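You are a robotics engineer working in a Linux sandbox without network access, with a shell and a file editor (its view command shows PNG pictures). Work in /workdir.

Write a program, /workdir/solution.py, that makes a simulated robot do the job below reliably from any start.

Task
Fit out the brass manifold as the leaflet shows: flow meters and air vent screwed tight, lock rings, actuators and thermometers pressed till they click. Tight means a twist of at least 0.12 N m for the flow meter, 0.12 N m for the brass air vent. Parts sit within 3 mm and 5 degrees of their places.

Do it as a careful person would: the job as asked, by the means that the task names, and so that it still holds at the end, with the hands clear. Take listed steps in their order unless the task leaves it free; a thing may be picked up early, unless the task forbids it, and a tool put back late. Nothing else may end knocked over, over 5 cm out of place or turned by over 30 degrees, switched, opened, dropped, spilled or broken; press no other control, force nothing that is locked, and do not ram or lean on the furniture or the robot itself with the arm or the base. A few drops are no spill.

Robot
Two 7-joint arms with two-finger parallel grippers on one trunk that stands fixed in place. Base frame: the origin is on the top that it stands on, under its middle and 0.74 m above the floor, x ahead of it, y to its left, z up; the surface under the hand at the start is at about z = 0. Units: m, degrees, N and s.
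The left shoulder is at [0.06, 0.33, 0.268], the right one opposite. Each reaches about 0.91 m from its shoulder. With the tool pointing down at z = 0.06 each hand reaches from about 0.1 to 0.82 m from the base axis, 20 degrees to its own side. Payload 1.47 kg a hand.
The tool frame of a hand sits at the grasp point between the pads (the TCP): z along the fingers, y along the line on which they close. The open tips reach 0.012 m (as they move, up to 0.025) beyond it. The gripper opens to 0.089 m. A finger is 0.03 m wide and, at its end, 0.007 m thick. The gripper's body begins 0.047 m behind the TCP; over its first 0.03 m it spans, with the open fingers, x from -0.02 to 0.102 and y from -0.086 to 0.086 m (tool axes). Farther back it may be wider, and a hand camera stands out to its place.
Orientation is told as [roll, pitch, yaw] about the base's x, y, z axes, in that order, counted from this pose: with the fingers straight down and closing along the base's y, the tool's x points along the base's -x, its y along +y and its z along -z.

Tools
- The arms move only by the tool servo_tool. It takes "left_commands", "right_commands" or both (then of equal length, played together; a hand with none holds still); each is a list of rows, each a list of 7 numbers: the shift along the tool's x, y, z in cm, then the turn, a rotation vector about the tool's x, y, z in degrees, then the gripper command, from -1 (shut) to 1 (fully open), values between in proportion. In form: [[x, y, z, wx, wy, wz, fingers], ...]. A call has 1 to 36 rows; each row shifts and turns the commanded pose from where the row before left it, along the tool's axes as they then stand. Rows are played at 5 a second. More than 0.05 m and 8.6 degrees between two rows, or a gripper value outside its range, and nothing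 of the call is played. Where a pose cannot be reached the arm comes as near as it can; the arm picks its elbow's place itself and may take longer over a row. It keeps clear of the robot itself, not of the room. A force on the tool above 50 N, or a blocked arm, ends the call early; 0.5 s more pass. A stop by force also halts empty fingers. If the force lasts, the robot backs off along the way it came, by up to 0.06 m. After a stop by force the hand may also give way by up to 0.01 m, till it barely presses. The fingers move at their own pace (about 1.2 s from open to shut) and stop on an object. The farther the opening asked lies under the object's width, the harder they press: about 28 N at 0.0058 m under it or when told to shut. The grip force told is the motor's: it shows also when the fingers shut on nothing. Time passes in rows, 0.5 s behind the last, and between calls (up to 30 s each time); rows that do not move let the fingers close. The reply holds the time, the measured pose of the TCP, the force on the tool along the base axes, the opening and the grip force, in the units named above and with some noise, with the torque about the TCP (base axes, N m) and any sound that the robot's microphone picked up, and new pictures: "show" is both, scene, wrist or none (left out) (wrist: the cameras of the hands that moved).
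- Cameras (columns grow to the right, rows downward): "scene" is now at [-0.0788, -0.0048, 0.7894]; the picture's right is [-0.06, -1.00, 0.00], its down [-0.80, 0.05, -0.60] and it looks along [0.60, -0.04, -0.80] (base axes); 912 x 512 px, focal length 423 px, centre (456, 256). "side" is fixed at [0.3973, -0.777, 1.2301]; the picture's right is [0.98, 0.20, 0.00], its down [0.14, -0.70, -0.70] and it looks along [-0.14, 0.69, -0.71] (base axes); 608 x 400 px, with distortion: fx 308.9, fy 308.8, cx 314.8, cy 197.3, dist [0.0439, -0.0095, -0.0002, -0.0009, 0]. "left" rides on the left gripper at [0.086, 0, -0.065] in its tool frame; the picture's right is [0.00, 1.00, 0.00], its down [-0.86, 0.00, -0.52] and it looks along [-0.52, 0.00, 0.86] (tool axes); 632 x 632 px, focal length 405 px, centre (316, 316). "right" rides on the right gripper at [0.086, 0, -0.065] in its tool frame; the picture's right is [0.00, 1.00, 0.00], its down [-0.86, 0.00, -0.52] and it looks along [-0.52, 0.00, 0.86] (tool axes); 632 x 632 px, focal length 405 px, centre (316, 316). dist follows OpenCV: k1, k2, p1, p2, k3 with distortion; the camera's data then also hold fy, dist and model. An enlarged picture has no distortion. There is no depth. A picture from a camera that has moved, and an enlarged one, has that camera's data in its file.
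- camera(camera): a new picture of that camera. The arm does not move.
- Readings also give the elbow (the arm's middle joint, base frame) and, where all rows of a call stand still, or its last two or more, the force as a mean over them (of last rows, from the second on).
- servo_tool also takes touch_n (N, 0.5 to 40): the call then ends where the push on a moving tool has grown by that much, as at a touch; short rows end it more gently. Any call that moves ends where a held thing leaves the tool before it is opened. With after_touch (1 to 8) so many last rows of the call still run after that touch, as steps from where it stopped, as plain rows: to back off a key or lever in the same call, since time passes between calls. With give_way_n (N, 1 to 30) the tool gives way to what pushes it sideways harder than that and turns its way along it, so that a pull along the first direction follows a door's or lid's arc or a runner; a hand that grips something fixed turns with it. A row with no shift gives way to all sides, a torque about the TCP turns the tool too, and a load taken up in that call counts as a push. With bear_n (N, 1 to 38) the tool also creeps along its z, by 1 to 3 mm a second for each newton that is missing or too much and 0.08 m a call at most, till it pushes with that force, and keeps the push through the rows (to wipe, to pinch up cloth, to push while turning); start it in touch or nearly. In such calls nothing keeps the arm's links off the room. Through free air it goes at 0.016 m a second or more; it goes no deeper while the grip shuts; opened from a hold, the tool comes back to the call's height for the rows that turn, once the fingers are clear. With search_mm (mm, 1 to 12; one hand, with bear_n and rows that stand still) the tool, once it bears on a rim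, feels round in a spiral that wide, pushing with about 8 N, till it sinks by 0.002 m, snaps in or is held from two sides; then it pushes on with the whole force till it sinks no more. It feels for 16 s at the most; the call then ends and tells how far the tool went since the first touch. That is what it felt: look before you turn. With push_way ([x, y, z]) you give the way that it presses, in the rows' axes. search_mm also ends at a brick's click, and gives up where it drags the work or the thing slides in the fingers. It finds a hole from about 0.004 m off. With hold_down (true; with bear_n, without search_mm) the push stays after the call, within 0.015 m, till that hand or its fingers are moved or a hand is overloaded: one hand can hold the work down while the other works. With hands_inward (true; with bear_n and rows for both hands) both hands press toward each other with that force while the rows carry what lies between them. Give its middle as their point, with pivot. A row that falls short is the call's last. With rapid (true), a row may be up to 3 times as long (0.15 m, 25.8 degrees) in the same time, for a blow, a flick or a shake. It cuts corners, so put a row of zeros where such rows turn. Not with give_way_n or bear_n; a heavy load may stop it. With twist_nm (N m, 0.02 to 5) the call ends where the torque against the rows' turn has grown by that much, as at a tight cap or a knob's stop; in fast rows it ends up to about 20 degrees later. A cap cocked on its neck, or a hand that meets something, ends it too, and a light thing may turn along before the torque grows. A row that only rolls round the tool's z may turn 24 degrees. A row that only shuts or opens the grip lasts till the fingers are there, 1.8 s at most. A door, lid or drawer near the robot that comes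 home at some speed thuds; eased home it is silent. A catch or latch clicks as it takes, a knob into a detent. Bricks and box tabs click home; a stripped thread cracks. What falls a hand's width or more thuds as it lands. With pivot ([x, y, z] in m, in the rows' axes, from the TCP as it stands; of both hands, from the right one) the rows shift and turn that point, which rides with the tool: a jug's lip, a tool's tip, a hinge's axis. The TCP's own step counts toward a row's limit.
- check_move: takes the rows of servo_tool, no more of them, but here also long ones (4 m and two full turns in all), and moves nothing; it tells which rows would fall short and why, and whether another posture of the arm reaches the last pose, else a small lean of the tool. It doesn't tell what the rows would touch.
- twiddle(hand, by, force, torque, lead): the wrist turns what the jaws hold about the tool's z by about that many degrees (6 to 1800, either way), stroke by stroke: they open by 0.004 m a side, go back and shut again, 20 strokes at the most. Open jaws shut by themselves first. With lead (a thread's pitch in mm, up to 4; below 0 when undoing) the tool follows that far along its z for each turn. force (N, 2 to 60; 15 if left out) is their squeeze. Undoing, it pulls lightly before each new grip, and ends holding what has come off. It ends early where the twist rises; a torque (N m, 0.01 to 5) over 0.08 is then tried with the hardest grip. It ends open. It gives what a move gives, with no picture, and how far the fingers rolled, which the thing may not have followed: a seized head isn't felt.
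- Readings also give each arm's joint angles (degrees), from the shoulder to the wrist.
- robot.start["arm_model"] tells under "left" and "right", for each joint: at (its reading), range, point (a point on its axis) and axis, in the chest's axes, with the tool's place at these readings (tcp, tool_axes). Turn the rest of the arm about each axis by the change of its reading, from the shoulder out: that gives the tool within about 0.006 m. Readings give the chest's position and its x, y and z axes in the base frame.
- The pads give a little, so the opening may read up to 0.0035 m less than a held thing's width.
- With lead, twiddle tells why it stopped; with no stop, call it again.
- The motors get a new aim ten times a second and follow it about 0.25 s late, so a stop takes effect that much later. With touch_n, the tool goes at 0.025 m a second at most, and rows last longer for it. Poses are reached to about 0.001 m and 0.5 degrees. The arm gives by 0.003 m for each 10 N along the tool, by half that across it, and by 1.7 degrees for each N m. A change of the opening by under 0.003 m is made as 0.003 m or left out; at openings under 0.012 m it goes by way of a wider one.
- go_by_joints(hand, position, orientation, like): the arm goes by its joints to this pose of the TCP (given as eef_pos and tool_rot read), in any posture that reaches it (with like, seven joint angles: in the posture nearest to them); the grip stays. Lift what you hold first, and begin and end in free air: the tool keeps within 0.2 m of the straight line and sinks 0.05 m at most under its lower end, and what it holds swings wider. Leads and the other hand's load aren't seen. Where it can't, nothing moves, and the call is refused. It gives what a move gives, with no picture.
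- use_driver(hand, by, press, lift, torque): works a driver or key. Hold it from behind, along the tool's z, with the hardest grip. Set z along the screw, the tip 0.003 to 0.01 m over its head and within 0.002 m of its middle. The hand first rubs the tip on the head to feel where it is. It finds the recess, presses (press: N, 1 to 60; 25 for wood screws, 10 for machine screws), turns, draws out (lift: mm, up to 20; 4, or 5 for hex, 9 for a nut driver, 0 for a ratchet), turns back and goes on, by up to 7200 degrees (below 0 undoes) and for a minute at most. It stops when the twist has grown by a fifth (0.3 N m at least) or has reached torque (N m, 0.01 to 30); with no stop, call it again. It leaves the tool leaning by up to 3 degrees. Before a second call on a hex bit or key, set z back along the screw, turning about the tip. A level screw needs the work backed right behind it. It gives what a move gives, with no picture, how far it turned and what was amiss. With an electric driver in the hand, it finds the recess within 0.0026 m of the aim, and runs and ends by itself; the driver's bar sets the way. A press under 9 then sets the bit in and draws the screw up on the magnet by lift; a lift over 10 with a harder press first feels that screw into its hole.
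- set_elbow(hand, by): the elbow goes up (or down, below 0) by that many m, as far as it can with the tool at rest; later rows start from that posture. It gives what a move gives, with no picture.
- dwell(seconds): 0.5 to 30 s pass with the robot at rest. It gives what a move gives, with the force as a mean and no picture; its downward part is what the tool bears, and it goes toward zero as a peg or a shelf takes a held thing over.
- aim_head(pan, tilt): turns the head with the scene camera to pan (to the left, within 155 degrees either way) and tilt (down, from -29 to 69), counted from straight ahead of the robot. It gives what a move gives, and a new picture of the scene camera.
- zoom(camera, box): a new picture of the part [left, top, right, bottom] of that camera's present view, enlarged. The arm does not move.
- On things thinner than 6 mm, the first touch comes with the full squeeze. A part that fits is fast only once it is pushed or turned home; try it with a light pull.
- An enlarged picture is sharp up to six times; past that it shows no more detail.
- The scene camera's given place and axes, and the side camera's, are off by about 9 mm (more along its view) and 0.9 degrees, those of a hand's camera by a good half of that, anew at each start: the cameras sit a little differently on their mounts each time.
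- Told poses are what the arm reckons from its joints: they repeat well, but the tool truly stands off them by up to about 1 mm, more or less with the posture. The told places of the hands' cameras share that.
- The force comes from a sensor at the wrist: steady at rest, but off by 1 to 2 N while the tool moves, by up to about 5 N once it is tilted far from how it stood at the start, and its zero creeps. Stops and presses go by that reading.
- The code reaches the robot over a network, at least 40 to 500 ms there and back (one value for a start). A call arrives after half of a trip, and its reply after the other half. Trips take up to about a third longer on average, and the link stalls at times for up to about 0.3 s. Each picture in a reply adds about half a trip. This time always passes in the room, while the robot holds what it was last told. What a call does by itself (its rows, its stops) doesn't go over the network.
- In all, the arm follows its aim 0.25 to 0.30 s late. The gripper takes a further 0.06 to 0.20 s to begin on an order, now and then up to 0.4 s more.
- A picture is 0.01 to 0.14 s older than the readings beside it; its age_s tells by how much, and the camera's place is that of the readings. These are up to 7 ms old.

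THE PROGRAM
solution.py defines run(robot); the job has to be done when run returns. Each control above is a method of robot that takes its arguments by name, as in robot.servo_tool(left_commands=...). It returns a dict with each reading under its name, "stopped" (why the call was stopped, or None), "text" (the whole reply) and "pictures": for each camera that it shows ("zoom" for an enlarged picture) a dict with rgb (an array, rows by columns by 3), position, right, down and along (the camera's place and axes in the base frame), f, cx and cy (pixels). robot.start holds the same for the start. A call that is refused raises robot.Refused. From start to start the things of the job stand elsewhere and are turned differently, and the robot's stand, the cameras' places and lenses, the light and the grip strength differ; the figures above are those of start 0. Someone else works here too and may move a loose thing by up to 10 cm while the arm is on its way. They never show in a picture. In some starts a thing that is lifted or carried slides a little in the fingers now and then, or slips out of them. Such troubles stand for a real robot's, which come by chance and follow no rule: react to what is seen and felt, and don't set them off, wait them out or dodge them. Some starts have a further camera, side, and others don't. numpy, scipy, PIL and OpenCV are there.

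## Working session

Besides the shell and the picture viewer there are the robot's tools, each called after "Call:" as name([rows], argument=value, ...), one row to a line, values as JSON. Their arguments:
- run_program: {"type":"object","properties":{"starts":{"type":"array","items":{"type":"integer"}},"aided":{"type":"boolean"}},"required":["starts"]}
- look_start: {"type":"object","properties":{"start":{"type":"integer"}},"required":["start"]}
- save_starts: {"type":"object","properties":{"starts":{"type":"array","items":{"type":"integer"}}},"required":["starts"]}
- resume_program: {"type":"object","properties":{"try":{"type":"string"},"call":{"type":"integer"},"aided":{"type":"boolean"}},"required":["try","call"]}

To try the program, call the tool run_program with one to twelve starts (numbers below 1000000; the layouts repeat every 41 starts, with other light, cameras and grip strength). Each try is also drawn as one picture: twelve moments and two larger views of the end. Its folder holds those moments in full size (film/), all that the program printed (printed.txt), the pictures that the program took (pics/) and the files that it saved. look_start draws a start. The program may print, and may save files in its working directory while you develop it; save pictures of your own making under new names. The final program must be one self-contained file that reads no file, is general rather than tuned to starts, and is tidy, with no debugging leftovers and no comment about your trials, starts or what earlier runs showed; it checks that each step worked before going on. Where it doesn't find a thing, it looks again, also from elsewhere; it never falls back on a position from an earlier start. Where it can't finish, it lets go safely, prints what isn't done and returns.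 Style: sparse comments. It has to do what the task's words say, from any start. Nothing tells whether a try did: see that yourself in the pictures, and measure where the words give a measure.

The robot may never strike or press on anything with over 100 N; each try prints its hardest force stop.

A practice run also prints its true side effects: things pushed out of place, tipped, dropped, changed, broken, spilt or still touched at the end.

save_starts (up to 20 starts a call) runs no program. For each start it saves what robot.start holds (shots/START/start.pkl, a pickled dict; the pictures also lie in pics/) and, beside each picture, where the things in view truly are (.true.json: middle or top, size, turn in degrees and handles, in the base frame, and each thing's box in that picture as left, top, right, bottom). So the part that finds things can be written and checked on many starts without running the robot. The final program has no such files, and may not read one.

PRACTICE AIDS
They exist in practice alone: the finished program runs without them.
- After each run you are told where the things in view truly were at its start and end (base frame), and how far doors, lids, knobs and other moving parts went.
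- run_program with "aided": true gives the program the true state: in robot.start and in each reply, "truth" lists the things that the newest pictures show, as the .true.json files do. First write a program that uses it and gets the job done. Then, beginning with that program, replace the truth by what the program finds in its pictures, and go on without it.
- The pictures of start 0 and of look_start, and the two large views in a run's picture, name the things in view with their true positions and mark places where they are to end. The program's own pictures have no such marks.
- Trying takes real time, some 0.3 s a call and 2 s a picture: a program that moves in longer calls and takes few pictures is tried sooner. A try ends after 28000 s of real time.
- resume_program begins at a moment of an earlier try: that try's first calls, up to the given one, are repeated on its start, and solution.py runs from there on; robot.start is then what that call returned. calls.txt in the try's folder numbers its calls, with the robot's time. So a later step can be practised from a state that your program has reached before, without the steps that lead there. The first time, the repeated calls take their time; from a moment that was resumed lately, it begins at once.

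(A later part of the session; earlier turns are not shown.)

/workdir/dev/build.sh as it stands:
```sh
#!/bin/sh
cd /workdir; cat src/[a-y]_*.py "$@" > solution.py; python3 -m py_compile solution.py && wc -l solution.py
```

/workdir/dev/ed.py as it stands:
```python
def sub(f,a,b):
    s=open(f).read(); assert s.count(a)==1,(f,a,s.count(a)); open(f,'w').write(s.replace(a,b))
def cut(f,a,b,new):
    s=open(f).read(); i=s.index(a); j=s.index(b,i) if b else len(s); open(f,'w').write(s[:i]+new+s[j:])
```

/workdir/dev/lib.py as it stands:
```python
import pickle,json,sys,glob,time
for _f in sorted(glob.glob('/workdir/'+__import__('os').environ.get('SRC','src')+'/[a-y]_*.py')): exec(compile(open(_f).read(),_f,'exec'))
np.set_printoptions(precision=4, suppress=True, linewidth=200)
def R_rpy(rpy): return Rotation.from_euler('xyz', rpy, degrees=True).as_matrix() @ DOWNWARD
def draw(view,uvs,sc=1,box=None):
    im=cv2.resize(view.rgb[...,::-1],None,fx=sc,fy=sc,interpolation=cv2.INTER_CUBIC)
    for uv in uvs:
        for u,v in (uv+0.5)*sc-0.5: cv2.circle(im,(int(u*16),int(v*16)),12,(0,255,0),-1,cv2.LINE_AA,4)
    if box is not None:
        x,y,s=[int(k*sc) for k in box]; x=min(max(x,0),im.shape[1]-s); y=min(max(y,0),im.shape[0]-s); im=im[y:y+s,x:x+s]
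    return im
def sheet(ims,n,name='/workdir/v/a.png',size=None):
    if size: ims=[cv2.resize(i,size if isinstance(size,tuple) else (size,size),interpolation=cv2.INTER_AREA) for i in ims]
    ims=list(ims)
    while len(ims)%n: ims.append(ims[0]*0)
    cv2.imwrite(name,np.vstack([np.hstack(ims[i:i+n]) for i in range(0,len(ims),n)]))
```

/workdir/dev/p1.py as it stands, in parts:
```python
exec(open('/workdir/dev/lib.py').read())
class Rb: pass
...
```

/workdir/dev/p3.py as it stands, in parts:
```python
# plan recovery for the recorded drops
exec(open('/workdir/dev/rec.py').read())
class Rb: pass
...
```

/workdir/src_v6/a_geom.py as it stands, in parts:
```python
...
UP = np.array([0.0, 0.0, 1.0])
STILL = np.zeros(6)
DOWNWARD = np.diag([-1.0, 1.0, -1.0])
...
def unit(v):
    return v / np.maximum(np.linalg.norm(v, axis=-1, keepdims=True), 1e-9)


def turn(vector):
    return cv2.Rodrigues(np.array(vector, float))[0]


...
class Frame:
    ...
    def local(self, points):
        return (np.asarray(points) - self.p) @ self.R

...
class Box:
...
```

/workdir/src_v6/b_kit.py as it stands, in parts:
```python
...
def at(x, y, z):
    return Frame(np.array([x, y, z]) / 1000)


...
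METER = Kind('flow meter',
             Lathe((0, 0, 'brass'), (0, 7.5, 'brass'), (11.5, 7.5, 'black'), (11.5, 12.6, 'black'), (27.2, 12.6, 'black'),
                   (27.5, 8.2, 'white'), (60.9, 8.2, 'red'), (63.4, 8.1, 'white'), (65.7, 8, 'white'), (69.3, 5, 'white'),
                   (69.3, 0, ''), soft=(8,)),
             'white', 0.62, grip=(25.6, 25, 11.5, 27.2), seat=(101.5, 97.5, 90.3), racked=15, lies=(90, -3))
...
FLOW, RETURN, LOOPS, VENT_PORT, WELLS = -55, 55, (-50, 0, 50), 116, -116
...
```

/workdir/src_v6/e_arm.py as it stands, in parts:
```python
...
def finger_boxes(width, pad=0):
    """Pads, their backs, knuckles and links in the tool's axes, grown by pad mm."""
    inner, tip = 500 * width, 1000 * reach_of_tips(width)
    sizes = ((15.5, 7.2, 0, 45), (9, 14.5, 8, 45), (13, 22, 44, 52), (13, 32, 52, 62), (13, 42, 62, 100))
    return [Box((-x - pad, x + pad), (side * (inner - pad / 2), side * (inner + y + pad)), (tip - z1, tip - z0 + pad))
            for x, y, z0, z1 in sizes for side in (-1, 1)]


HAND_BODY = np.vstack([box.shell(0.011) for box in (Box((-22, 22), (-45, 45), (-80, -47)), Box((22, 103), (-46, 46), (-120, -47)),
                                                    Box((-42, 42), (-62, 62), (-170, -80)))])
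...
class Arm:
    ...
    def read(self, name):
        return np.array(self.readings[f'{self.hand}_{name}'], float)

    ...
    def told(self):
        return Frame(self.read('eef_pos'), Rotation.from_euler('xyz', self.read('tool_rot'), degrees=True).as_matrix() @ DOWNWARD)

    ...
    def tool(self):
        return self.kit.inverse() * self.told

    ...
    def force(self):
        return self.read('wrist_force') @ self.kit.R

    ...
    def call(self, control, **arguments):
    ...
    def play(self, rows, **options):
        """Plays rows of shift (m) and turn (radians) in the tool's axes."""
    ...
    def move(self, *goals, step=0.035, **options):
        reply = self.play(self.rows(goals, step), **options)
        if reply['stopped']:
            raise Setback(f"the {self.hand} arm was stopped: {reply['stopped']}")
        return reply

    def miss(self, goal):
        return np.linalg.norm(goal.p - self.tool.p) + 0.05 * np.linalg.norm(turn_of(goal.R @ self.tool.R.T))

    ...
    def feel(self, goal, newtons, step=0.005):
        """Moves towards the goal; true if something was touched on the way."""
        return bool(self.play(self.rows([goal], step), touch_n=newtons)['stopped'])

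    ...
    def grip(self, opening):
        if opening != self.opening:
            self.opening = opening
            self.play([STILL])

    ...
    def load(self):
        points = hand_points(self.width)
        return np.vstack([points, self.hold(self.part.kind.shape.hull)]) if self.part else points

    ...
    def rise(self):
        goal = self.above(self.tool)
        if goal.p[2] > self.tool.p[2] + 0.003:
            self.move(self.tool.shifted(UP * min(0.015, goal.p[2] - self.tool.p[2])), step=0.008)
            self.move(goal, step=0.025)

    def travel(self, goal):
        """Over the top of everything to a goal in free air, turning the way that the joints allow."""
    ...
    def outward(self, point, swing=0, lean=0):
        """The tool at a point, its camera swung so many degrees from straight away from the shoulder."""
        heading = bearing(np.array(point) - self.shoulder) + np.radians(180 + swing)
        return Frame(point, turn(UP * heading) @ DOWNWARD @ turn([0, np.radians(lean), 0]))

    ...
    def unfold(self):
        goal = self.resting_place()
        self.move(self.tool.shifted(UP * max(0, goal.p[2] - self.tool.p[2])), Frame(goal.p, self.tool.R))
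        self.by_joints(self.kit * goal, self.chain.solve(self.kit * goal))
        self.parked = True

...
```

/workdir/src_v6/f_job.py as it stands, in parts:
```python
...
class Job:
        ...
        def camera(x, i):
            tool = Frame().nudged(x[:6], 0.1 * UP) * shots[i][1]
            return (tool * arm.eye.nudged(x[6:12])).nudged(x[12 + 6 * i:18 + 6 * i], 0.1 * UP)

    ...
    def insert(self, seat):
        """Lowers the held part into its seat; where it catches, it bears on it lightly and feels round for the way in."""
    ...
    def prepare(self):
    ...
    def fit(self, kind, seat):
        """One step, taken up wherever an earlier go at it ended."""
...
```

View /workdir/runs/018_start114/pics/226_left.png

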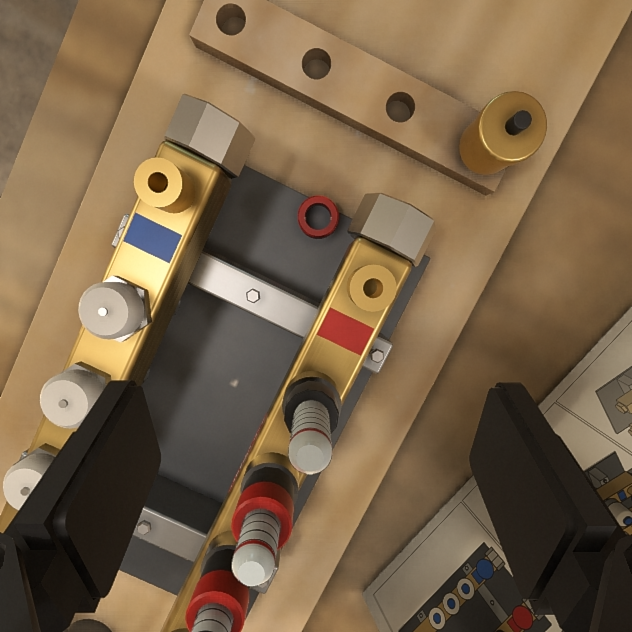

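```bash
cd /workdir && python3 -c "
import numpy as np
c,s=np.cos(np.pi/4),np.sin(np.pi/4)
d=np.array([0.567-0.474,0.15-0.262]); print(d@[c,s], d@[-s,c])"; cat src/c_view.py
```

```text
-0.013435028842544418 -0.14495689014324223
# ---------------------------------------------------------------- pictures

def soft_step(x):
    return 1 / (1 + np.exp(-np.clip(x, -30, 30)))


class View:
    """A hand camera's picture, the camera's frame, and the (shape, frame) solids of the hand in the camera's axes."""

    def __init__(self, picture, camera, hand):
        self.rgb, self.camera, self.hand = picture['rgb'], camera, hand
        self.focal, self.centre = picture['f'], np.array([picture['cx'], picture['cy']]) - 0.5
        self.image = cv2.GaussianBlur(self.rgb.astype('f4'), (0, 0), 0.7)
        self.size = np.array(self.rgb.shape[1::-1])
        self.edge_maps, self.paints = {}, None

    def lens(self, points):
        return self.centre + self.focal * points[..., :2] / np.maximum(points[..., 2:], 1e-3)

    def pixels(self, points):
        return self.lens(self.camera.local(points))

    def on_level(self, pixels, z):
        rays = np.c_[(pixels - self.centre) / self.focal, np.ones(len(pixels))] @ self.camera.R.T
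        return self.camera.p + rays * (z - self.camera.p[2]) / np.minimum(rays[:, 2:], -1e-3)

    def shows(self, points, solids, camera=None):
        camera = camera or self.camera
        uv = self.lens(camera.local(points))
        keep = np.all((uv > 4) & (uv < self.size - 5), -1)
        if keep.any():
            ways = camera.p - points[keep]
            steps = np.arange(0.002, np.clip(np.linalg.norm(ways, axis=1).max() - 0.03, 0.01, 0.5), 0.004)
            rays = points[keep][:, None] + steps[:, None] * unit(ways)[:, None]
            solids = [solid for solid in solids if solid[0] not in GROUND]
            keep[keep] = gap(rays, solids + [(s, camera * f) for s, f in self.hand], 0).min(1) > -0.0004
        return keep

    def sample(self, image, uv, *layer):
        u, v = np.moveaxis(np.clip(np.rint(uv), 0, self.size - 1).astype(int), -1, 0)
        return image[(v, u, *layer)]

    def tints(self):
        """Brightness, redness and blueness, as logarithms."""
        r, g, b = cv2.split(np.log(self.image + 8))
        return np.dstack([(r + g + b) / 3, r - g, b - g])

    def sort_paints(self, wood):
        light, redness, blueness = cv2.split(self.tints() - np.float32(wood))
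        red = soft_step((redness - 0.3) / 0.05) * soft_step((blueness + 0.22) / 0.04)
        blue = soft_step((blueness - redness - 0.65) / 0.08)
        plain = (1 - red) * (1 - blue)
        white = plain * soft_step((blueness - redness - 0.13) / 0.03) * soft_step((light + 0.65) / 0.1)
        black = plain * soft_step((-0.75 - light) / 0.1)
        brass = plain * soft_step((-0.1 - blueness) / 0.04)
        self.paints = np.dstack([red, blue, white, black, brass])

    def edge_map(self, spread):
        """For eight directions, how plainly an edge runs across that direction near each pixel."""
        if spread not in self.edge_maps:
            image = cv2.GaussianBlur(np.log(self.image + 20), (0, 0), 0.7)
            gx, gy = (cv2.Sobel(image, -1, *d, scale=1 / 8) for d in ((1, 0), (0, 1)))
            xx, xy, yy = (cv2.transform(g, np.ones((1, 3), 'f4')) for g in (gx * gx, gx * gy, gy * gy))
            layers = []
            for a in np.arange(8) * np.pi / 4:
                lead = (xx - yy) * float(np.cos(a)) + xy * float(2 * np.sin(a))
                power = np.maximum(2 * lead - (xx + yy), 0)
                layer = cv2.dilate(power / (power + 0.05 ** 2), np.ones((2 * spread - 1,) * 2))
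                layers.append(cv2.GaussianBlur(layer, (0, 0), spread))
            self.edge_maps[spread] = np.dstack(layers)
        return self.edge_maps[spread]

    def edges_near(self, uv, normals, reach):
        """Offset along each normal to the strongest edge nearby, and a weight for it."""
        t = np.arange(-reach - 1, reach + 1.01, 0.5)
        along = normals[:, ::-1] * [-1, 1]
        profile = 0
        for side in (-1, 0, 1):
            spots = (uv[:, None] + t[:, None] * normals[:, None] + side * along[:, None]).astype('f4')
            profile += cv2.remap(self.image, spots, None, cv2.INTER_LINEAR, borderMode=cv2.BORDER_REPLICATE) / 3
        slope = np.linalg.norm(profile[:, 2:] - profile[:, :-2], axis=2)
        before, here, after, t = slope[:, :-2], slope[:, 1:-1], slope[:, 2:], t[2:-2]
        peaks = np.where((here > before) & (here >= after), here * np.exp(-(t / reach) ** 2), 0)
        best = np.arange(len(uv)), peaks.argmax(1)
        bend = np.minimum(before[best] - 2 * here[best] + after[best], -1e-6)
        contrast = (here[best] / (profile.mean((1, 2)) + 20)) ** 2
        weight = np.where(peaks[best] > 0, contrast / (contrast + 0.08 ** 2), 0)
        return t[best[1]] + np.clip(0.25 * (before[best] - after[best]) / bend, -0.5, 0.5), weight


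class Sighting:
    """A shape in one view, among solids that may hide it. place(x) gives the frames of the camera and the shape."""

    def __init__(self, view, shape, place, solids):
        self.view, self.shape, self.place, self.solids = view, shape, place, solids

    def trace(self, x):
        camera, frame = self.place(x)
        points, tangents = self.shape.outline(frame.local(camera.p))
        patches, paints = self.shape.patches(frame.local(camera.p))
        keep = self.view.shows(frame(np.vstack([points, patches])), self.solids, camera)
        lined, painted = keep[:len(points)], keep[len(points):]
        self.points, self.tangents, self.share = points[lined], tangents[lined], lined.mean()
        self.patches, self.paints = patches[painted], paints[painted]
        return len(self.points) >= 20

    def pixels(self, x, points):
        camera, frame = self.place(x)
        return self.view.lens((camera.inverse() * frame)(points))

    def slopes(self, x, points):
        uv = self.pixels(x, points)
        return uv, np.stack([(self.pixels(x + d, points) - uv) / 1e-5 for d in np.eye(len(x)) * 1e-5], -1)

    def normals(self, x):
        way = self.pixels(x, self.points + 1e-4 * self.tangents) - self.pixels(x, self.points)
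        return unit(way)[:, ::-1] * [1, -1]

    def paint_score(self, uv):
        if not len(self.paints):
            return 1.0
        weights = np.bincount(self.paints)[self.paints] ** -0.5
        return self.view.sample(self.view.paints, uv, self.paints) @ weights / weights.sum()

    def scan(self, x, offsets, spread):
        """The best of x + offsets by the picture's edges and paints, and its score."""
        if not self.trace(x):
            return x, 0.0
        n, normals = len(self.points), self.normals(x)
        layer = np.rint(np.arctan2(normals[:, 1], normals[:, 0]) * 8 / np.pi).astype(int) % 8
        uv, slopes = self.slopes(x, np.vstack([self.points, self.patches]))
        scores = []
        for batch in np.array_split(offsets, len(offsets) // 1000 + 1):
            moved = uv + np.tensordot(batch, slopes, (1, 2))
            edges = self.view.sample(self.view.edge_map(spread), moved[:, :n], layer).mean(-1)
            scores.append(edges * (0.2 + 0.8 * self.paint_score(moved[:, n:])))
        scores = np.concatenate(scores)
        return x + offsets[scores.argmax()], scores.max()

    def score(self, x):
        """How much of the outline lies on edges, and how well the paints agree."""
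        if not self.trace(x):
            return 0.0, 0.0
        offset, weight = self.view.edges_near(self.pixels(x, self.points), self.normals(x), 2.5)
        return np.mean(weight * np.exp(-(offset / 1.6) ** 2)), self.paint_score(self.pixels(x, self.patches))


def refine(sightings, x, sigma, reaches=(4, 3, 2, 2)):
    """Robust least squares on the outlines' edges, with a prior of zero +- sigma on the unknowns."""
    prior = np.diag(1 / np.square(sigma))
    sightings = [sighting for sighting in sightings if sighting.trace(x)]
    for reach in reaches if sightings else ():
        rows, misses = [], []
        for sighting in sightings:
            normals, (uv, slopes) = sighting.normals(x), sighting.slopes(x, sighting.points)
            rows.append(np.einsum('pi,pij->pj', normals, slopes))
            misses.append(sighting.view.edges_near(uv, normals, reach))
        A, (b, weight) = np.vstack(rows), np.hstack(misses)
        step = np.zeros(len(x))
        for scale in np.geomspace(reach, reach / 4, 5):
            B = A.T * weight / (1 + ((b - A @ step) / scale) ** 2) / 2
            step = np.linalg.solve(B @ A + prior, B @ b - prior @ x)
        x = x + step
    return x


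def offsets(x=0, y=0, z=0, rx=0, ry=0, rz=0, step=1, turn_step=1):
    """A grid of nudges, given by half widths and steps in mm and degrees."""
    return grid(*[(half / 1000, step / 1000) for half in (x, y, z)], *[np.radians([half, turn_step]) for half in (rx, ry, rz)])


def spread(mm, degrees):
    return np.r_[np.broadcast_to(mm, 3) / 1000, np.radians(np.broadcast_to(degrees, 3))]
```

```bash
cd /workdir && python3 - <<'E'
import cv2,numpy as np
a=cv2.imread('start0/pics/000_scene.png'); b=cv2.imread('start0/pics/000_side.png'); c=cv2.imread('runs/018_start114/film/11_675s.png'); d=cv2.imread('runs/018_start114/film/00_0s.png')
print(a.shape,b.shape,c.shape)
def crop(im,x,y,s): return cv2.resize(im[y:y+s,x:x+s],(500,500),interpolation=cv2.INTER_CUBIC)
cv2.imwrite('v/a.png',np.hstack([crop(c,240,0,200),crop(c,c.shape[1]-200,90,200),crop(d,450,30,200)]))
E
```

```text
(512, 912, 3) (400, 608, 3) (400, 640, 3)
```

View /workdir/v/a.png

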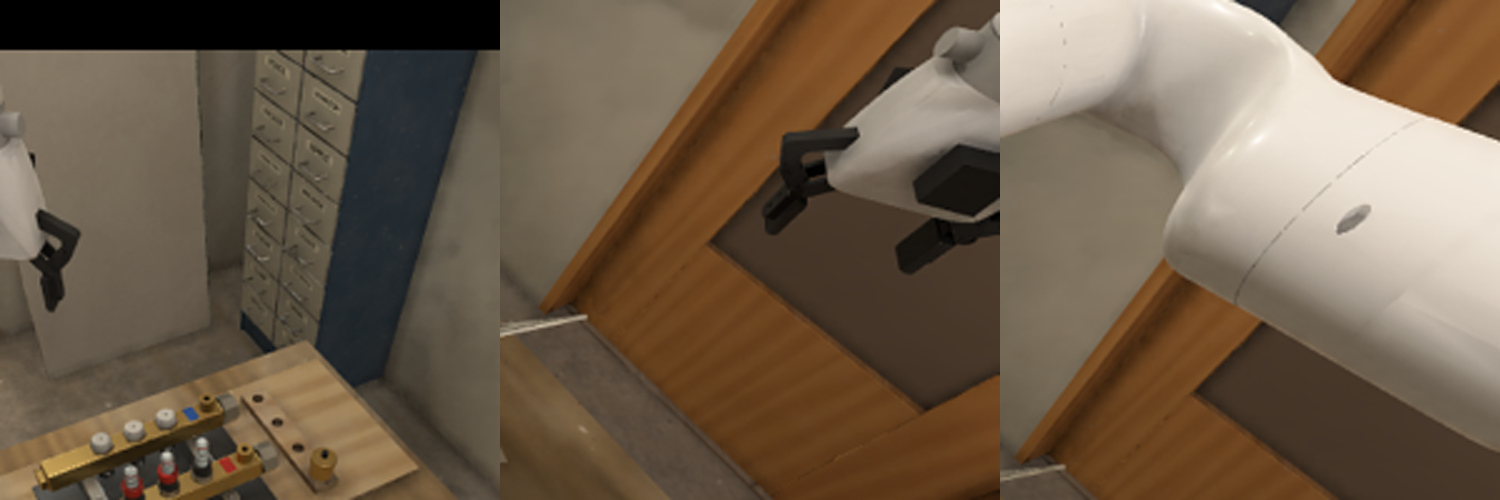

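```bash
cd /workdir && python3 - <<'E'
import pickle,numpy as np
C=pickle.load(open('dev/cases_all.pkl','rb'))
if len(C)==35:
    name,kit,parts,i=C[25]
    print(kit[0],[(p[0],p[1],(p[2][0]*1000).round().tolist()) for p in parts],i)
    I=np.eye(3); P=lambda n,s,*p:(n,s,(np.array(p)/1000.,I))
    parts=[P('flow meter','fast',-55,y,90.3) for y in(50,0,-50)]+[P('lock ring','fast',-55,y,117.3) for y in(50,0)]+[P('lock ring','loose',-13.4,-145,16)]+[P('air vent','loose',-90,-230,15)]+[P('actuator','loose',x,225,12) for x in(-75,5,85)]+[P('red thermometer','loose',70,315,20),P('blue thermometer','loose',-10,315,20)]
    C.append((114,kit,parts,5)); pickle.dump(C,open('dev/cases_all.pkl','wb'))
E
cp dev/cases_all.pkl /tmp/cases.pkl; rm -rf /tmp/x; rm -rf src_try; cp -r src src_try; python3 - <<'E'
import sys; sys.path.insert(0,'/workdir/dev')
from ed import *
sub('src_try/e_arm.py',"Box((22, 103), (-46, 46), (-120, -47)),","Box((22, 70), (-22, 22), (-120, -75)), Box((70, 103), (-22, 22), (-120, -55)),")
E
(SRC=src_try OMP_NUM_THREADS=1 timeout 550 python3 dev/p3.py 0 0 2 8 10 20 > /tmp/a 2>&1 & SRC=src_try OMP_NUM_THREADS=1 timeout 550 python3 dev/p3.py 1 33 35 > /tmp/b 2>&1; wait); cat /tmp/a /tmp/b
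```

```text
[ 4.73921698e-01  2.61449342e-01 -1.10938090e-04] [('actuator', 'lost', [6.0, 227.0, 12.0]), ('actuator', 'loose', [-75.0, 225.0, 12.0]), ('actuator', 'loose', [86.0, 225.0, 12.0]), ('red thermometer', 'loose', [71.0, 318.0, 20.0]), ('blue thermometer', 'loose', [-9.0, 319.0, 20.0]), ('flow meter', 'junk', [-8.0, -182.0, 24.0]), ('flow meter', 'fast', [-55.0, 50.0, 90.0]), ('flow meter', 'junk', [38.0, -158.0, 23.0]), ('lock ring', 'loose', [-47.0, -296.0, 12.0]), ('lock ring', 'loose', [15.0, -305.0, 12.0]), ('lock ring', 'loose', [81.0, -305.0, 12.0]), ('air vent', 'loose', [-89.0, -230.0, 15.0])] 8
 0 0 flow meter [ 3. 48. 28.] t96 head  149 NONE takes 0 0 45s
 2 0 lock ring  [  18. -195.   25.] t90 head -130 NONE takes 0 0 17s
 8 0 blue therm [  6. 117.  29.] t48 head -153 NONE takes 0 0 26s
10 22 flow meter [ 21. -51.  47.] t42 head  -99 NONE takes 0 0 62s
20 10 actuator   [ 6. 46. 37.] t88 head  168 NONE takes 0 0 30s
33 11 blue therm [-3. 42. 33.] t176 head   46 RELAY left w8 lean 180 tool t176 [0. 0.] to t180 [-70. 230.  47.] 137s
35 114 lock ring  [ -13. -145.   23.] t0 head    0 DIRECT left w27 lean 0 [0. 0.] 1s
```

```bash
cd /workdir && cat > dev/z_probe.py <<'E'


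def run(robot):
    job = Job(robot)
    job.prepare()
    job.fit(METER, at(FLOW, 50, 97.5))
    arm = job.arms[1]
    top = np.array([-0.055, 0.05, 0.1596])
    arm.grip(0.03)
    R = arm.outward(top).R
    R = turn(UP * np.pi) @ DOWNWARD
    print('tool axes', R.round(2).tolist())
    def pose(x, y, z):
        return Frame(top - R @ np.array([x, y, z]) / 1000, R)
    arm.travel(pose(40, 0, 45))
    arm.move(pose(40, 0, -35))
    for y, xs in ((0, (28, 36, 46, 58, 70, 80, 90, 98, 106, 114)), (16, (106, 98, 86, 70, 50, 32)), (28, (32, 50, 70, 86, 98)), (40, (98, 86, 70, 50, 32)), (52, (32, 50, 70, 86, 98))):
        out = []
        for x in xs:
            arm.move(pose(x, y, -35))
            limit = -80 if x < 34 else -100
            hit = arm.feel(pose(x, y, limit), 2.5, step=0.004)
            v = arm.tool.local(top) * 1000
            out.append('x%.0f y%.0f z%.1f%s F%s' % (*v, '' if hit else '(free)', arm.force.round(0).tolist()))
            arm.move(pose(x, y, -35), step=0.02)
        print('\n'.join(out))
    arm.rise()
    left = job.arms[0]
    arm.travel(Frame([-0.05, -0.02, 0.25], R))
    robot.aim_head(pan=0, tilt=45)
    for swing in (0, 60, 120):
        arm.move(Frame([-0.05, -0.02, 0.25], turn(UP * np.radians(swing)) @ R))
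        p = robot.camera(camera='scene')['pictures']['scene']
        d = arm.told([0.04, 0, -0.06]) - np.array(p['position'])
        u, v = p['cx'] + p['f'] * (d @ p['right']) / (d @ p['along']), p['cy'] + p['f'] * (d @ p['down']) / (d @ p['along'])
        z = robot.zoom(camera='scene', box=[int(u - 80), int(v - 80), int(u + 80), int(v + 80)])['pictures']['zoom']
        cv2.imwrite('hand%d.png' % swing, z['rgb'][..., ::-1])
E
dev/build.sh dev/z_probe.py
```

```text
1553 solution.py
```

Call:
run_program(starts=[42], aided=true)

```text
start 42: the program ran to its end; ended at 381 s after 160 calls; force stops 0; side effects: none; picture: runs/019_start42/film.png
truly, at the start (base frame, m): red lock ring middle [0.65, -0.305, 0.019], turned 90.0 degrees; flow meter middle [0.66, -0.23, 0.05], turned 90.0 degrees; flow meter middle [0.6, -0.23, 0.05], turned 90.0 degrees; white actuator middle [0.495, 0.225, 0.039], turned 90.0 degrees; red lock ring middle [0.585, -0.305, 0.019], turned 90.0 degrees; red lock ring middle [0.52, -0.305, 0.019], turned 90.0 degrees; brass air vent middle [0.48, -0.23, 0.047], turned 90.0 degrees; flow meter middle [0.54, -0.23, 0.05], turned 90.0 degrees; white actuator middle [0.655, 0.225, 0.039], turned 90.0 degrees; red thermometer middle [0.64, 0.315, 0.036], turned 90.0 degrees; white actuator middle [0.575, 0.225, 0.039], turned 90.0 degrees; blue thermometer middle [0.56, 0.315, 0.036], turned 90.0 degrees; manifold leaflet middle [0.247, -0.038, 0.133], turned 83.0 degrees; brass manifold middle [0.57, -0.003, 0.061], turned 90.0 degrees; manifold kit board middle [0.57, 0.0, 0.019], turned 90.0 degrees
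truly, at the end (base frame, m): red lock ring middle [0.65, -0.305, 0.019], turned 90.0 degrees; flow meter middle [0.66, -0.23, 0.05], turned 90.0 degrees; flow meter middle [0.6, -0.23, 0.05], turned 90.0 degrees; white actuator middle [0.495, 0.225, 0.039], turned 90.0 degrees; red lock ring middle [0.585, -0.305, 0.019], turned 90.0 degrees; red lock ring middle [0.52, -0.305, 0.019], turned 90.0 degrees; brass air vent middle [0.48, -0.23, 0.047], turned 90.0 degrees; flow meter middle [0.515, 0.05, 0.125], turned 104.0 degrees; white actuator middle [0.655, 0.225, 0.039], turned 90.0 degrees; red thermometer middle [0.64, 0.315, 0.036], turned 90.0 degrees; white actuator middle [0.575, 0.225, 0.039], turned 90.0 degrees; blue thermometer middle [0.56, 0.315, 0.036], turned 90.0 degrees; brass manifold middle [0.57, -0.003, 0.061], turned 90.0 degrees; manifold kit board middle [0.57, 0.0, 0.019], turned 90.0 degrees; manifold leaflet middle [0.247, -0.038, 0.133], turned 83.0 degrees
tool axes [[1.0, -0.0, 0.0], [-0.0, -1.0, 0.0], [0.0, 0.0, -1.0]]
x28 y0 z-45.5 F[0.0, -0.0, 1.0]
x37 y0 z-75.2 F[-1.0, -0.0, -0.0]
x46 y-1 z-80.0 F[0.0, -0.0, 0.0]
x58 y0 z-98.3 F[2.0, -0.0, 1.0]
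x70 y0 z-77.9 F[1.0, -0.0, 0.0]
x79 y1 z-72.5 F[1.0, -0.0, 1.0]
x90 y-1 z-66.2 F[1.0, -0.0, 1.0]
x98 y1 z-65.7 F[-0.0, -0.0, 0.0]
x106 y-0 z-74.2 F[-0.0, -0.0, 0.0]
x114 y1 z-86.9 F[0.0, 0.0, 0.0]
x107 y17 z-79.3 F[-1.0, 1.0, -0.0]
x99 y16 z-66.6 F[-1.0, 1.0, 0.0]
x86 y18 z-71.8 F[0.0, 0.0, 0.0]
x69 y17 z-86.1 F[1.0, 1.0, -0.0]
x51 y16 z-100.7(free) F[-0.0, 0.0, -0.0]
x32 y16 z-46.8 F[-0.0, -1.0, 1.0]
x32 y28 z-45.5 F[0.0, 0.0, 1.0]
x49 y28 z-99.9(free) F[0.0, -0.0, 0.0]
x69 y28 z-99.6(free) F[0.0, -0.0, -0.0]
x86 y28 z-100.5(free) F[0.0, -0.0, 1.0]
x99 y28 z-100.5(free) F[0.0, -0.0, -0.0]
x97 y41 z-99.8(free) F[0.0, -0.0, 0.0]
x87 y40 z-99.5(free) F[0.0, 0.0, 0.0]
x70 y40 z-99.2(free) F[0.0, -0.0, 0.0]
x50 y41 z-79.6 F[0.0, -0.0, 1.0]
x31 y41 z-45.6 F[-0.0, -0.0, 1.0]
x33 y52 z-79.6(free) F[0.0, 0.0, 1.0]
x50 y52 z-100.1(free) F[0.0, -0.0, 0.0]
x70 y53 z-99.6(free) F[0.0, -0.0, 0.0]
x86 y53 z-99.5(free) F[-0.0, -0.0, -0.0]
x99 y52 z-99.9(free) F[0.0, -0.0, 0.0]
```

```bash
cd /workdir && python3 - <<'E'
import cv2,numpy as np
ims=[cv2.resize(cv2.imread('runs/019_start42/hand%d.png'%s),(500,500),interpolation=cv2.INTER_AREA) for s in (0,60,120)]
cv2.imwrite('v/a.png',np.hstack(ims))
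E
```

```text
(no output)
```

View /workdir/v/a.png

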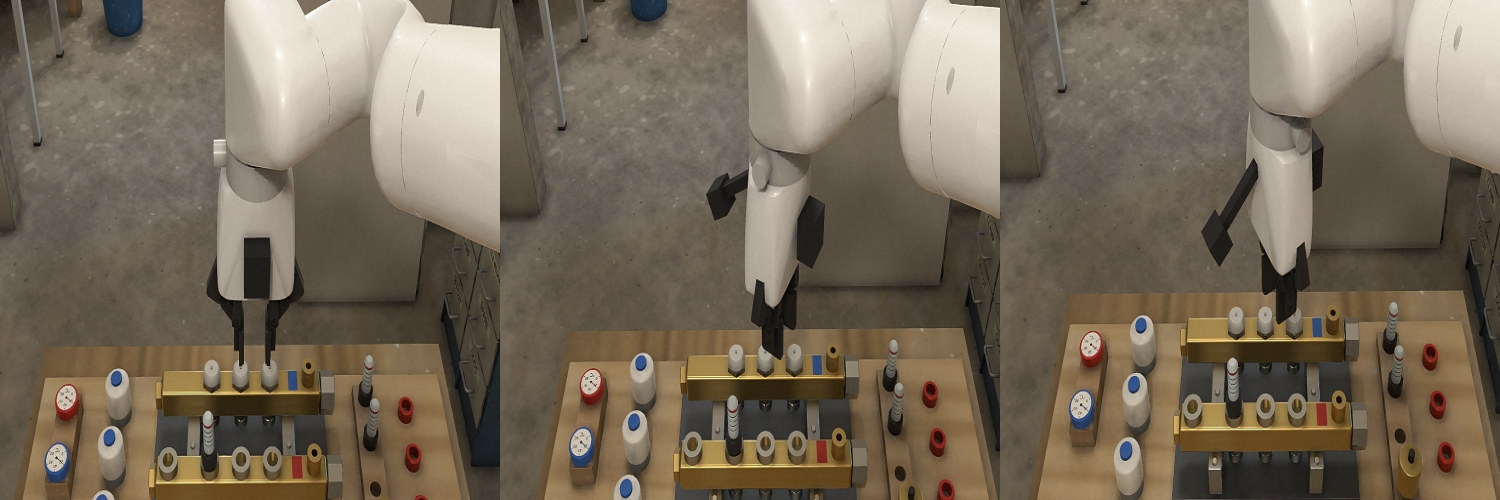

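```bash
cd /workdir && cat > dev/z_probe2.py <<'E'


def run(robot):
    import pickle
    job = Job(robot)
    for a in job.arms: a.unfold()
    arm = job.arms[1]
    robot.aim_head(pan=0, tilt=42)
    eye = np.array(robot.camera(camera='scene')['pictures']['scene']['position'])
    mid = np.array([0.36, -0.02, 0.42])
    d = unit(mid - eye); z = unit(np.cross(UP, d)); o = np.cross(d, z)
    out = []
    for name, R, w in (('side', np.c_[o, d, z], 0.04), ('face', np.c_[d, -o, z], 0.04), ('face', np.c_[d, -o, z], 0.0), ('face', np.c_[d, -o, z], 0.08)):
        if np.linalg.det(R) < 0: R[:, 0] *= -1
        goal = Frame(mid + 0.08 * z, R)
        angles = Rotation.from_matrix(goal.R @ DOWNWARD).as_euler('xyz', degrees=True)
        if arm.miss(goal) > 0.004: arm.call('go_by_joints', hand='right', position=goal.p.tolist(), orientation=angles.tolist())
        arm.grip(w); arm.play([STILL] * 3)
        p = robot.camera(camera='scene')['pictures']['scene']
        e = mid - np.array(p['position'])
        u, v = p['cx'] + p['f'] * (e @ p['right']) / (e @ p['along']), p['cy'] + p['f'] * (e @ p['down']) / (e @ p['along'])
        zz = robot.zoom(camera='scene', box=[int(u - 100), int(v - 100), int(u + 100), int(v + 100)])['pictures']['zoom']
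        out.append((name, arm.width, arm.told.p, arm.told.R, zz))
    pickle.dump(out, open('hand.pkl', 'wb'))
E
dev/build.sh dev/z_probe2.py
```

```text
1540 solution.py
```

Call:
run_program(starts=[42], aided=true)

```text
start 42: the program ran to its end; ended at 31 s after 23 calls; force stops 0; side effects: none; picture: runs/020_start42/film.png
truly, at the start (base frame, m): red lock ring middle [0.65, -0.305, 0.019], turned 90.0 degrees; flow meter middle [0.66, -0.23, 0.05], turned 90.0 degrees; flow meter middle [0.6, -0.23, 0.05], turned 90.0 degrees; white actuator middle [0.495, 0.225, 0.039], turned 90.0 degrees; red lock ring middle [0.585, -0.305, 0.019], turned 90.0 degrees; red lock ring middle [0.52, -0.305, 0.019], turned 90.0 degrees; brass air vent middle [0.48, -0.23, 0.047], turned 90.0 degrees; flow meter middle [0.54, -0.23, 0.05], turned 90.0 degrees; white actuator middle [0.655, 0.225, 0.039], turned 90.0 degrees; red thermometer middle [0.64, 0.315, 0.036], turned 90.0 degrees; white actuator middle [0.575, 0.225, 0.039], turned 90.0 degrees; blue thermometer middle [0.56, 0.315, 0.036], turned 90.0 degrees; manifold leaflet middle [0.247, -0.038, 0.133], turned 83.0 degrees; brass manifold middle [0.57, -0.003, 0.061], turned 90.0 degrees; manifold kit board middle [0.57, 0.0, 0.019], turned 90.0 degrees
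truly, at the end (base frame, m): red lock ring middle [0.65, -0.305, 0.019], turned 90.0 degrees; flow meter middle [0.66, -0.23, 0.05], turned 90.0 degrees; flow meter middle [0.6, -0.23, 0.05], turned 90.0 degrees; white actuator middle [0.495, 0.225, 0.039], turned 90.0 degrees; red lock ring middle [0.585, -0.305, 0.019], turned 90.0 degrees; red lock ring middle [0.52, -0.305, 0.019], turned 90.0 degrees; brass air vent middle [0.48, -0.23, 0.047], turned 90.0 degrees; flow meter middle [0.54, -0.23, 0.05], turned 90.0 degrees; white actuator middle [0.655, 0.225, 0.039], turned 90.0 degrees; red thermometer middle [0.64, 0.315, 0.036], turned 90.0 degrees; white actuator middle [0.575, 0.225, 0.039], turned 90.0 degrees; blue thermometer middle [0.56, 0.315, 0.036], turned 90.0 degrees; manifold leaflet middle [0.247, -0.038, 0.133], turned 83.0 degrees; brass manifold middle [0.57, -0.003, 0.061], turned 90.0 degrees
```

```bash
cd /workdir && cat > dev/h1.py <<'E'
exec(open('/workdir/dev/lib.py').read())
out=pickle.load(open('runs/020_start42/hand.pkl','rb'))
ims=[]
for name,w,p,R,zz in out:
    T=Frame(p,R); cam=Frame(zz['position'],np.array([zz['right'],zz['down'],zz['along']]).T)
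    S=3.0
    A,Z=np.meshgrid(np.arange(-110,120,1/S),np.arange(-190,40,1/S))
    P=np.stack([A,0*A,Z] if name=='side' else [0*A,A,Z],-1)/1000
    c=cam.local(T(P)); uv=(np.array([zz['cx'],zz['cy']])+zz['f']*c[...,:2]/c[...,2:]).astype('f4')
    im=cv2.remap(zz['rgb'][...,::-1].copy(),uv,None,cv2.INTER_CUBIC)
    px=lambda a,z:(int((a+110)*S),int((z+190)*S))
    k=0 if name=='side' else 1
    for b in finger_boxes(w)+BOXES if 'BOXES' in globals() else finger_boxes(w)+[Box((-22, 22), (-45, 45), (-80, -47)),Box((-42, 42), (-62, 62), (-170, -80))]:
        cv2.rectangle(im,px(b.lo[k]*1000,b.lo[2]*1000),px(b.hi[k]*1000,b.hi[2]*1000),(0,255,0),1)
    for a in range(-100,120,20): cv2.putText(im,str(a),(px(a,0)[0]-10,12),0,0.35,(0,255,255)); cv2.line(im,px(a,-185),px(a,-181),(0,255,255))
    for z in range(-180,40,20): cv2.putText(im,str(z),(0,px(0,z)[1]+4),0,0.35,(0,255,255)); cv2.line(im,px(-100,z),px(-96,z),(0,255,255))
    ims.append(im)
sheet(ims,2)
E
OMP_NUM_THREADS=1 python3 dev/h1.py
```

```text
(no output)
```

View /workdir/v/a.png

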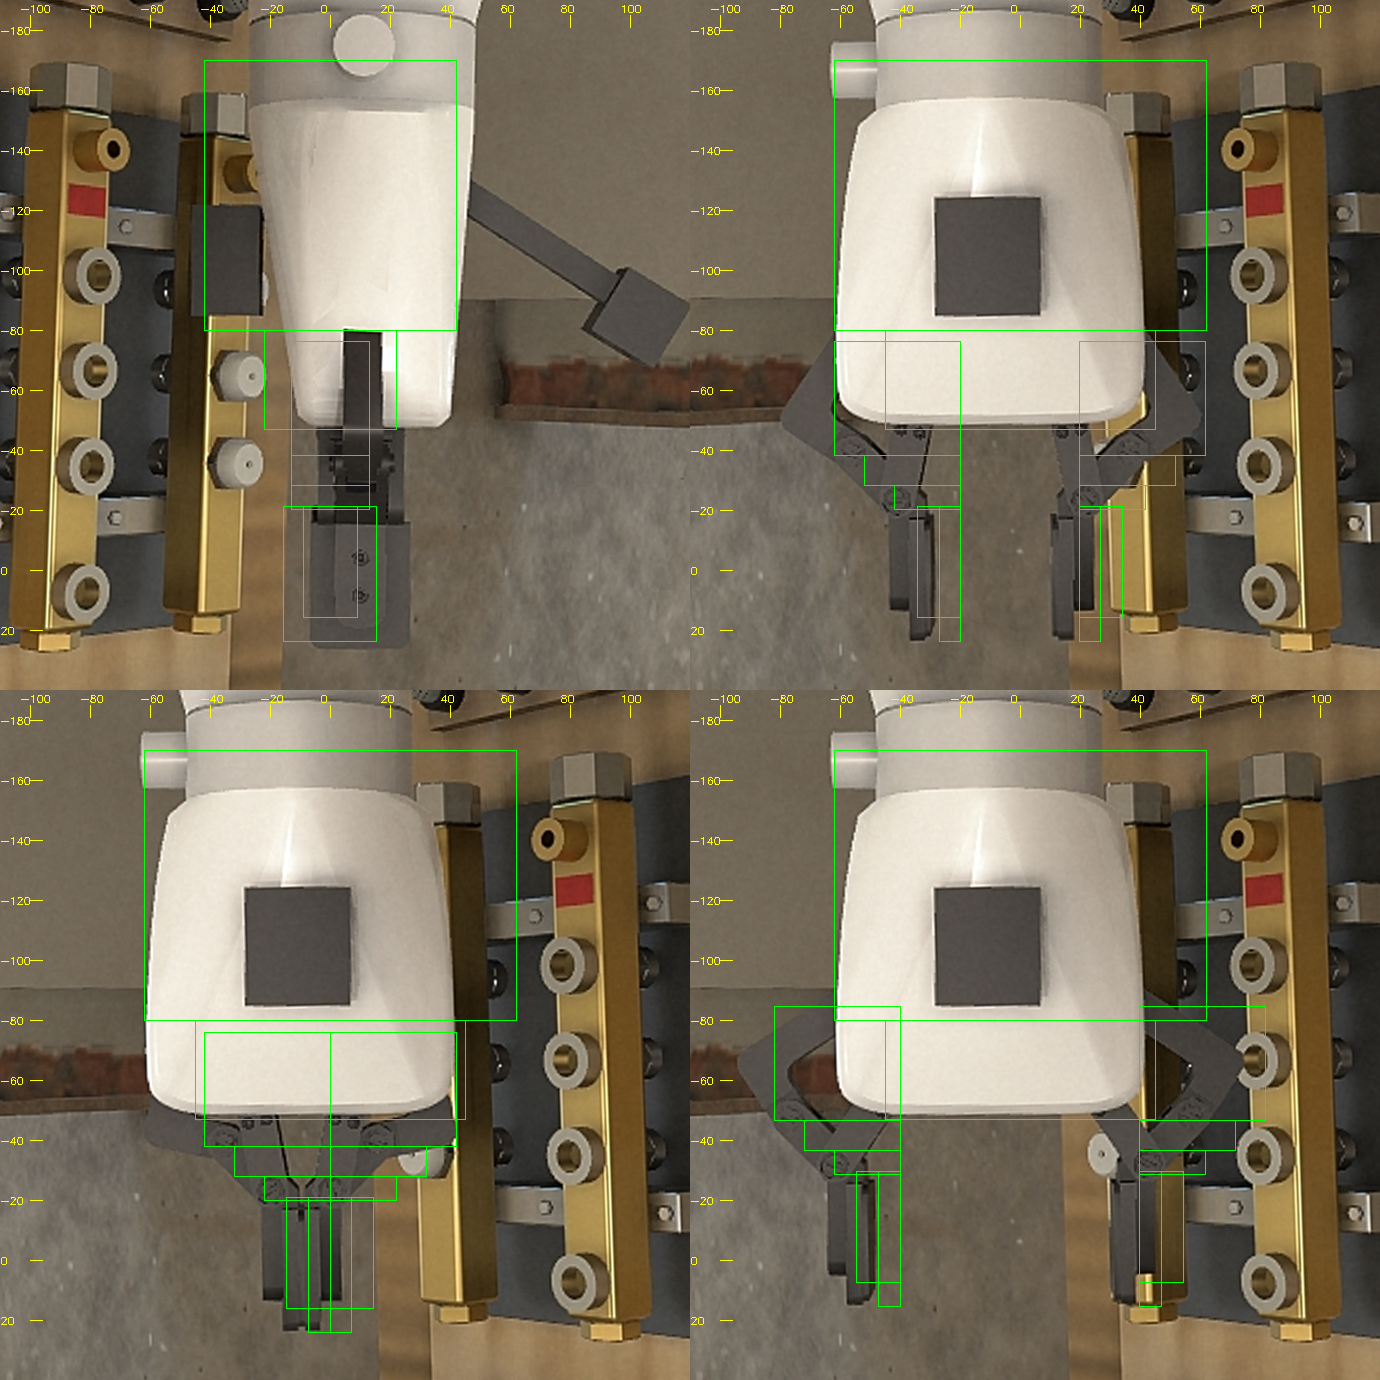

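```bash
cd /workdir && cat > dev/h2.py <<'E'
exec(open('/workdir/dev/lib.py').read())
class Rb: pass
seen=[]
for f in sorted(glob.glob('shots/*/start.pkl'),key=lambda s:int(s.split('/')[1])):
    rb=Rb(); rb.start=pickle.load(open(f,'rb')); j=Job(rb)
    print(f.split('/')[1],*[((a.eye.p*1000).round().astype(int),round(float(np.degrees(np.arctan2(-a.eye.R[0,2],a.eye.R[2,2]))))) for a in j.arms],end=' | ')
E
OMP_NUM_THREADS=1 python3 dev/h2.py | sed 's/array//g; s/  */ /g'
```

```text
0 (([ 86, 0, -65]), 31) (([ 86, -1, -65]), 31) | 1 (([ 86, 0, -65]), 31) (([ 86, -1, -64]), 31) | 2 (([ 87, 0, -65]), 31) (([ 87, 0, -65]), 31) | 3 (([ 87, 0, -65]), 31) (([ 88, 0, -65]), 31) | 4 (([ 86, 0, -65]), 31) (([ 85, -1, -65]), 31) | 5 (([ 86, 0, -65]), 31) (([ 85, 0, -65]), 31) | 6 (([ 87, 0, -65]), 31) (([ 87, -1, -65]), 31) | 7 (([ 86, 0, -65]), 31) (([ 86, 1, -65]), 31) | 8 (([ 86, 0, -65]), 31) (([ 86, -1, -65]), 31) | 9 (([ 86, 0, -65]), 31) (([ 86, -1, -65]), 31) | 10 (([ 87, 0, -65]), 31) (([ 87, -1, -65]), 31) | 11 (([ 87, 0, -65]), 31) (([ 87, 0, -64]), 31) | 12 (([ 87, 0, -65]), 31) (([ 87, 1, -65]), 31) | 13 (([ 86, 0, -65]), 31) (([ 85, 0, -65]), 31) | 14 (([ 86, 0, -65]), 31) (([ 87, 1, -65]), 31) | 15 (([ 87, 0, -65]), 31) (([ 87, 0, -65]), 31) | 16 (([ 86, 0, -65]), 31) (([ 85, 0, -65]), 31) | 18 (([ 86, -1, -65]), 31) (([ 87, -1, -64]), 31) | 19 (([ 86, 0, -65]), 31) (([ 86, -1, -65]), 31) | 20 (([ 86, 0, -65]), 31) (([ 87, 1, -65]), 31) | 21 (([ 86, -1, -65]), 31) (([ 86, -1, -65]), 31) | 22 (([ 86, 0, -65]), 31) (([ 85, 0, -65]), 31) | 23 (([ 87, 0, -65]), 31) (([ 87, -1, -64]), 31) | 24 (([ 87, 0, -65]), 31) (([ 87, -1, -65]), 31) | 25 (([ 86, 0, -65]), 31) (([ 86, -1, -65]), 31) | 26 (([ 86, 0, -65]), 31) (([ 85, 1, -65]), 31) | 27 (([ 86, 0, -65]), 31) (([ 85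, 0, -64]), 31) | 28 (([ 87, 0, -65]), 31) (([ 87, -1, -64]), 31) | 29 (([ 85, 0, -63]), 31) (([ 86, -1, -65]), 31) | 30 (([ 87, 0, -65]), 31) (([ 87, 0, -65]), 31) | 31 (([ 87, 1, -65]), 31) (([ 87, 0, -64]), 31) | 32 (([ 87, 0, -65]), 31) (([ 88, 1, -65]), 31) | 33 (([ 86, 0, -64]), 31) (([ 86, -1, -65]), 31) | 34 (([ 86, 0, -65]), 31) (([ 85, 1, -65]), 31) | 35 (([ 86, 0, -65]), 31) (([ 85, 0, -65]), 31) | 36 (([ 88, 0, -64]), 31) (([ 87, 1, -64]), 31) | 37 (([ 86, 0, -65]), 31) (([ 85, 1, -64]), 31) | 38 (([ 86, 0, -65]), 31) (([ 85, 1, -64]), 31) | 39 (([ 86, 1, -65]), 31) (([ 87, 1, -65]), 31) | 40 (([ 86, 0, -65]), 31) (([ 86, -1, -64]), 31) | 41 (([ 87, 0, -65]), 31) (([ 87, 0, -65]), 31) | 58 (([ 86, 0, -65]), 31) (([ 86, -1, -65]), 31) | 63 (([ 86, 0, -65]), 31) (([ 86, 1, -65]), 31) | 73 (([ 87, 0, -65]), 31) (([ 88, 0, -65]), 31) | 76 (([ 86, -1, -65]), 31) (([ 86, -1, -64]), 31) | 99 (([ 87, 0, -65]), 31) (([ 87, 1, -65]), 31) | 
```

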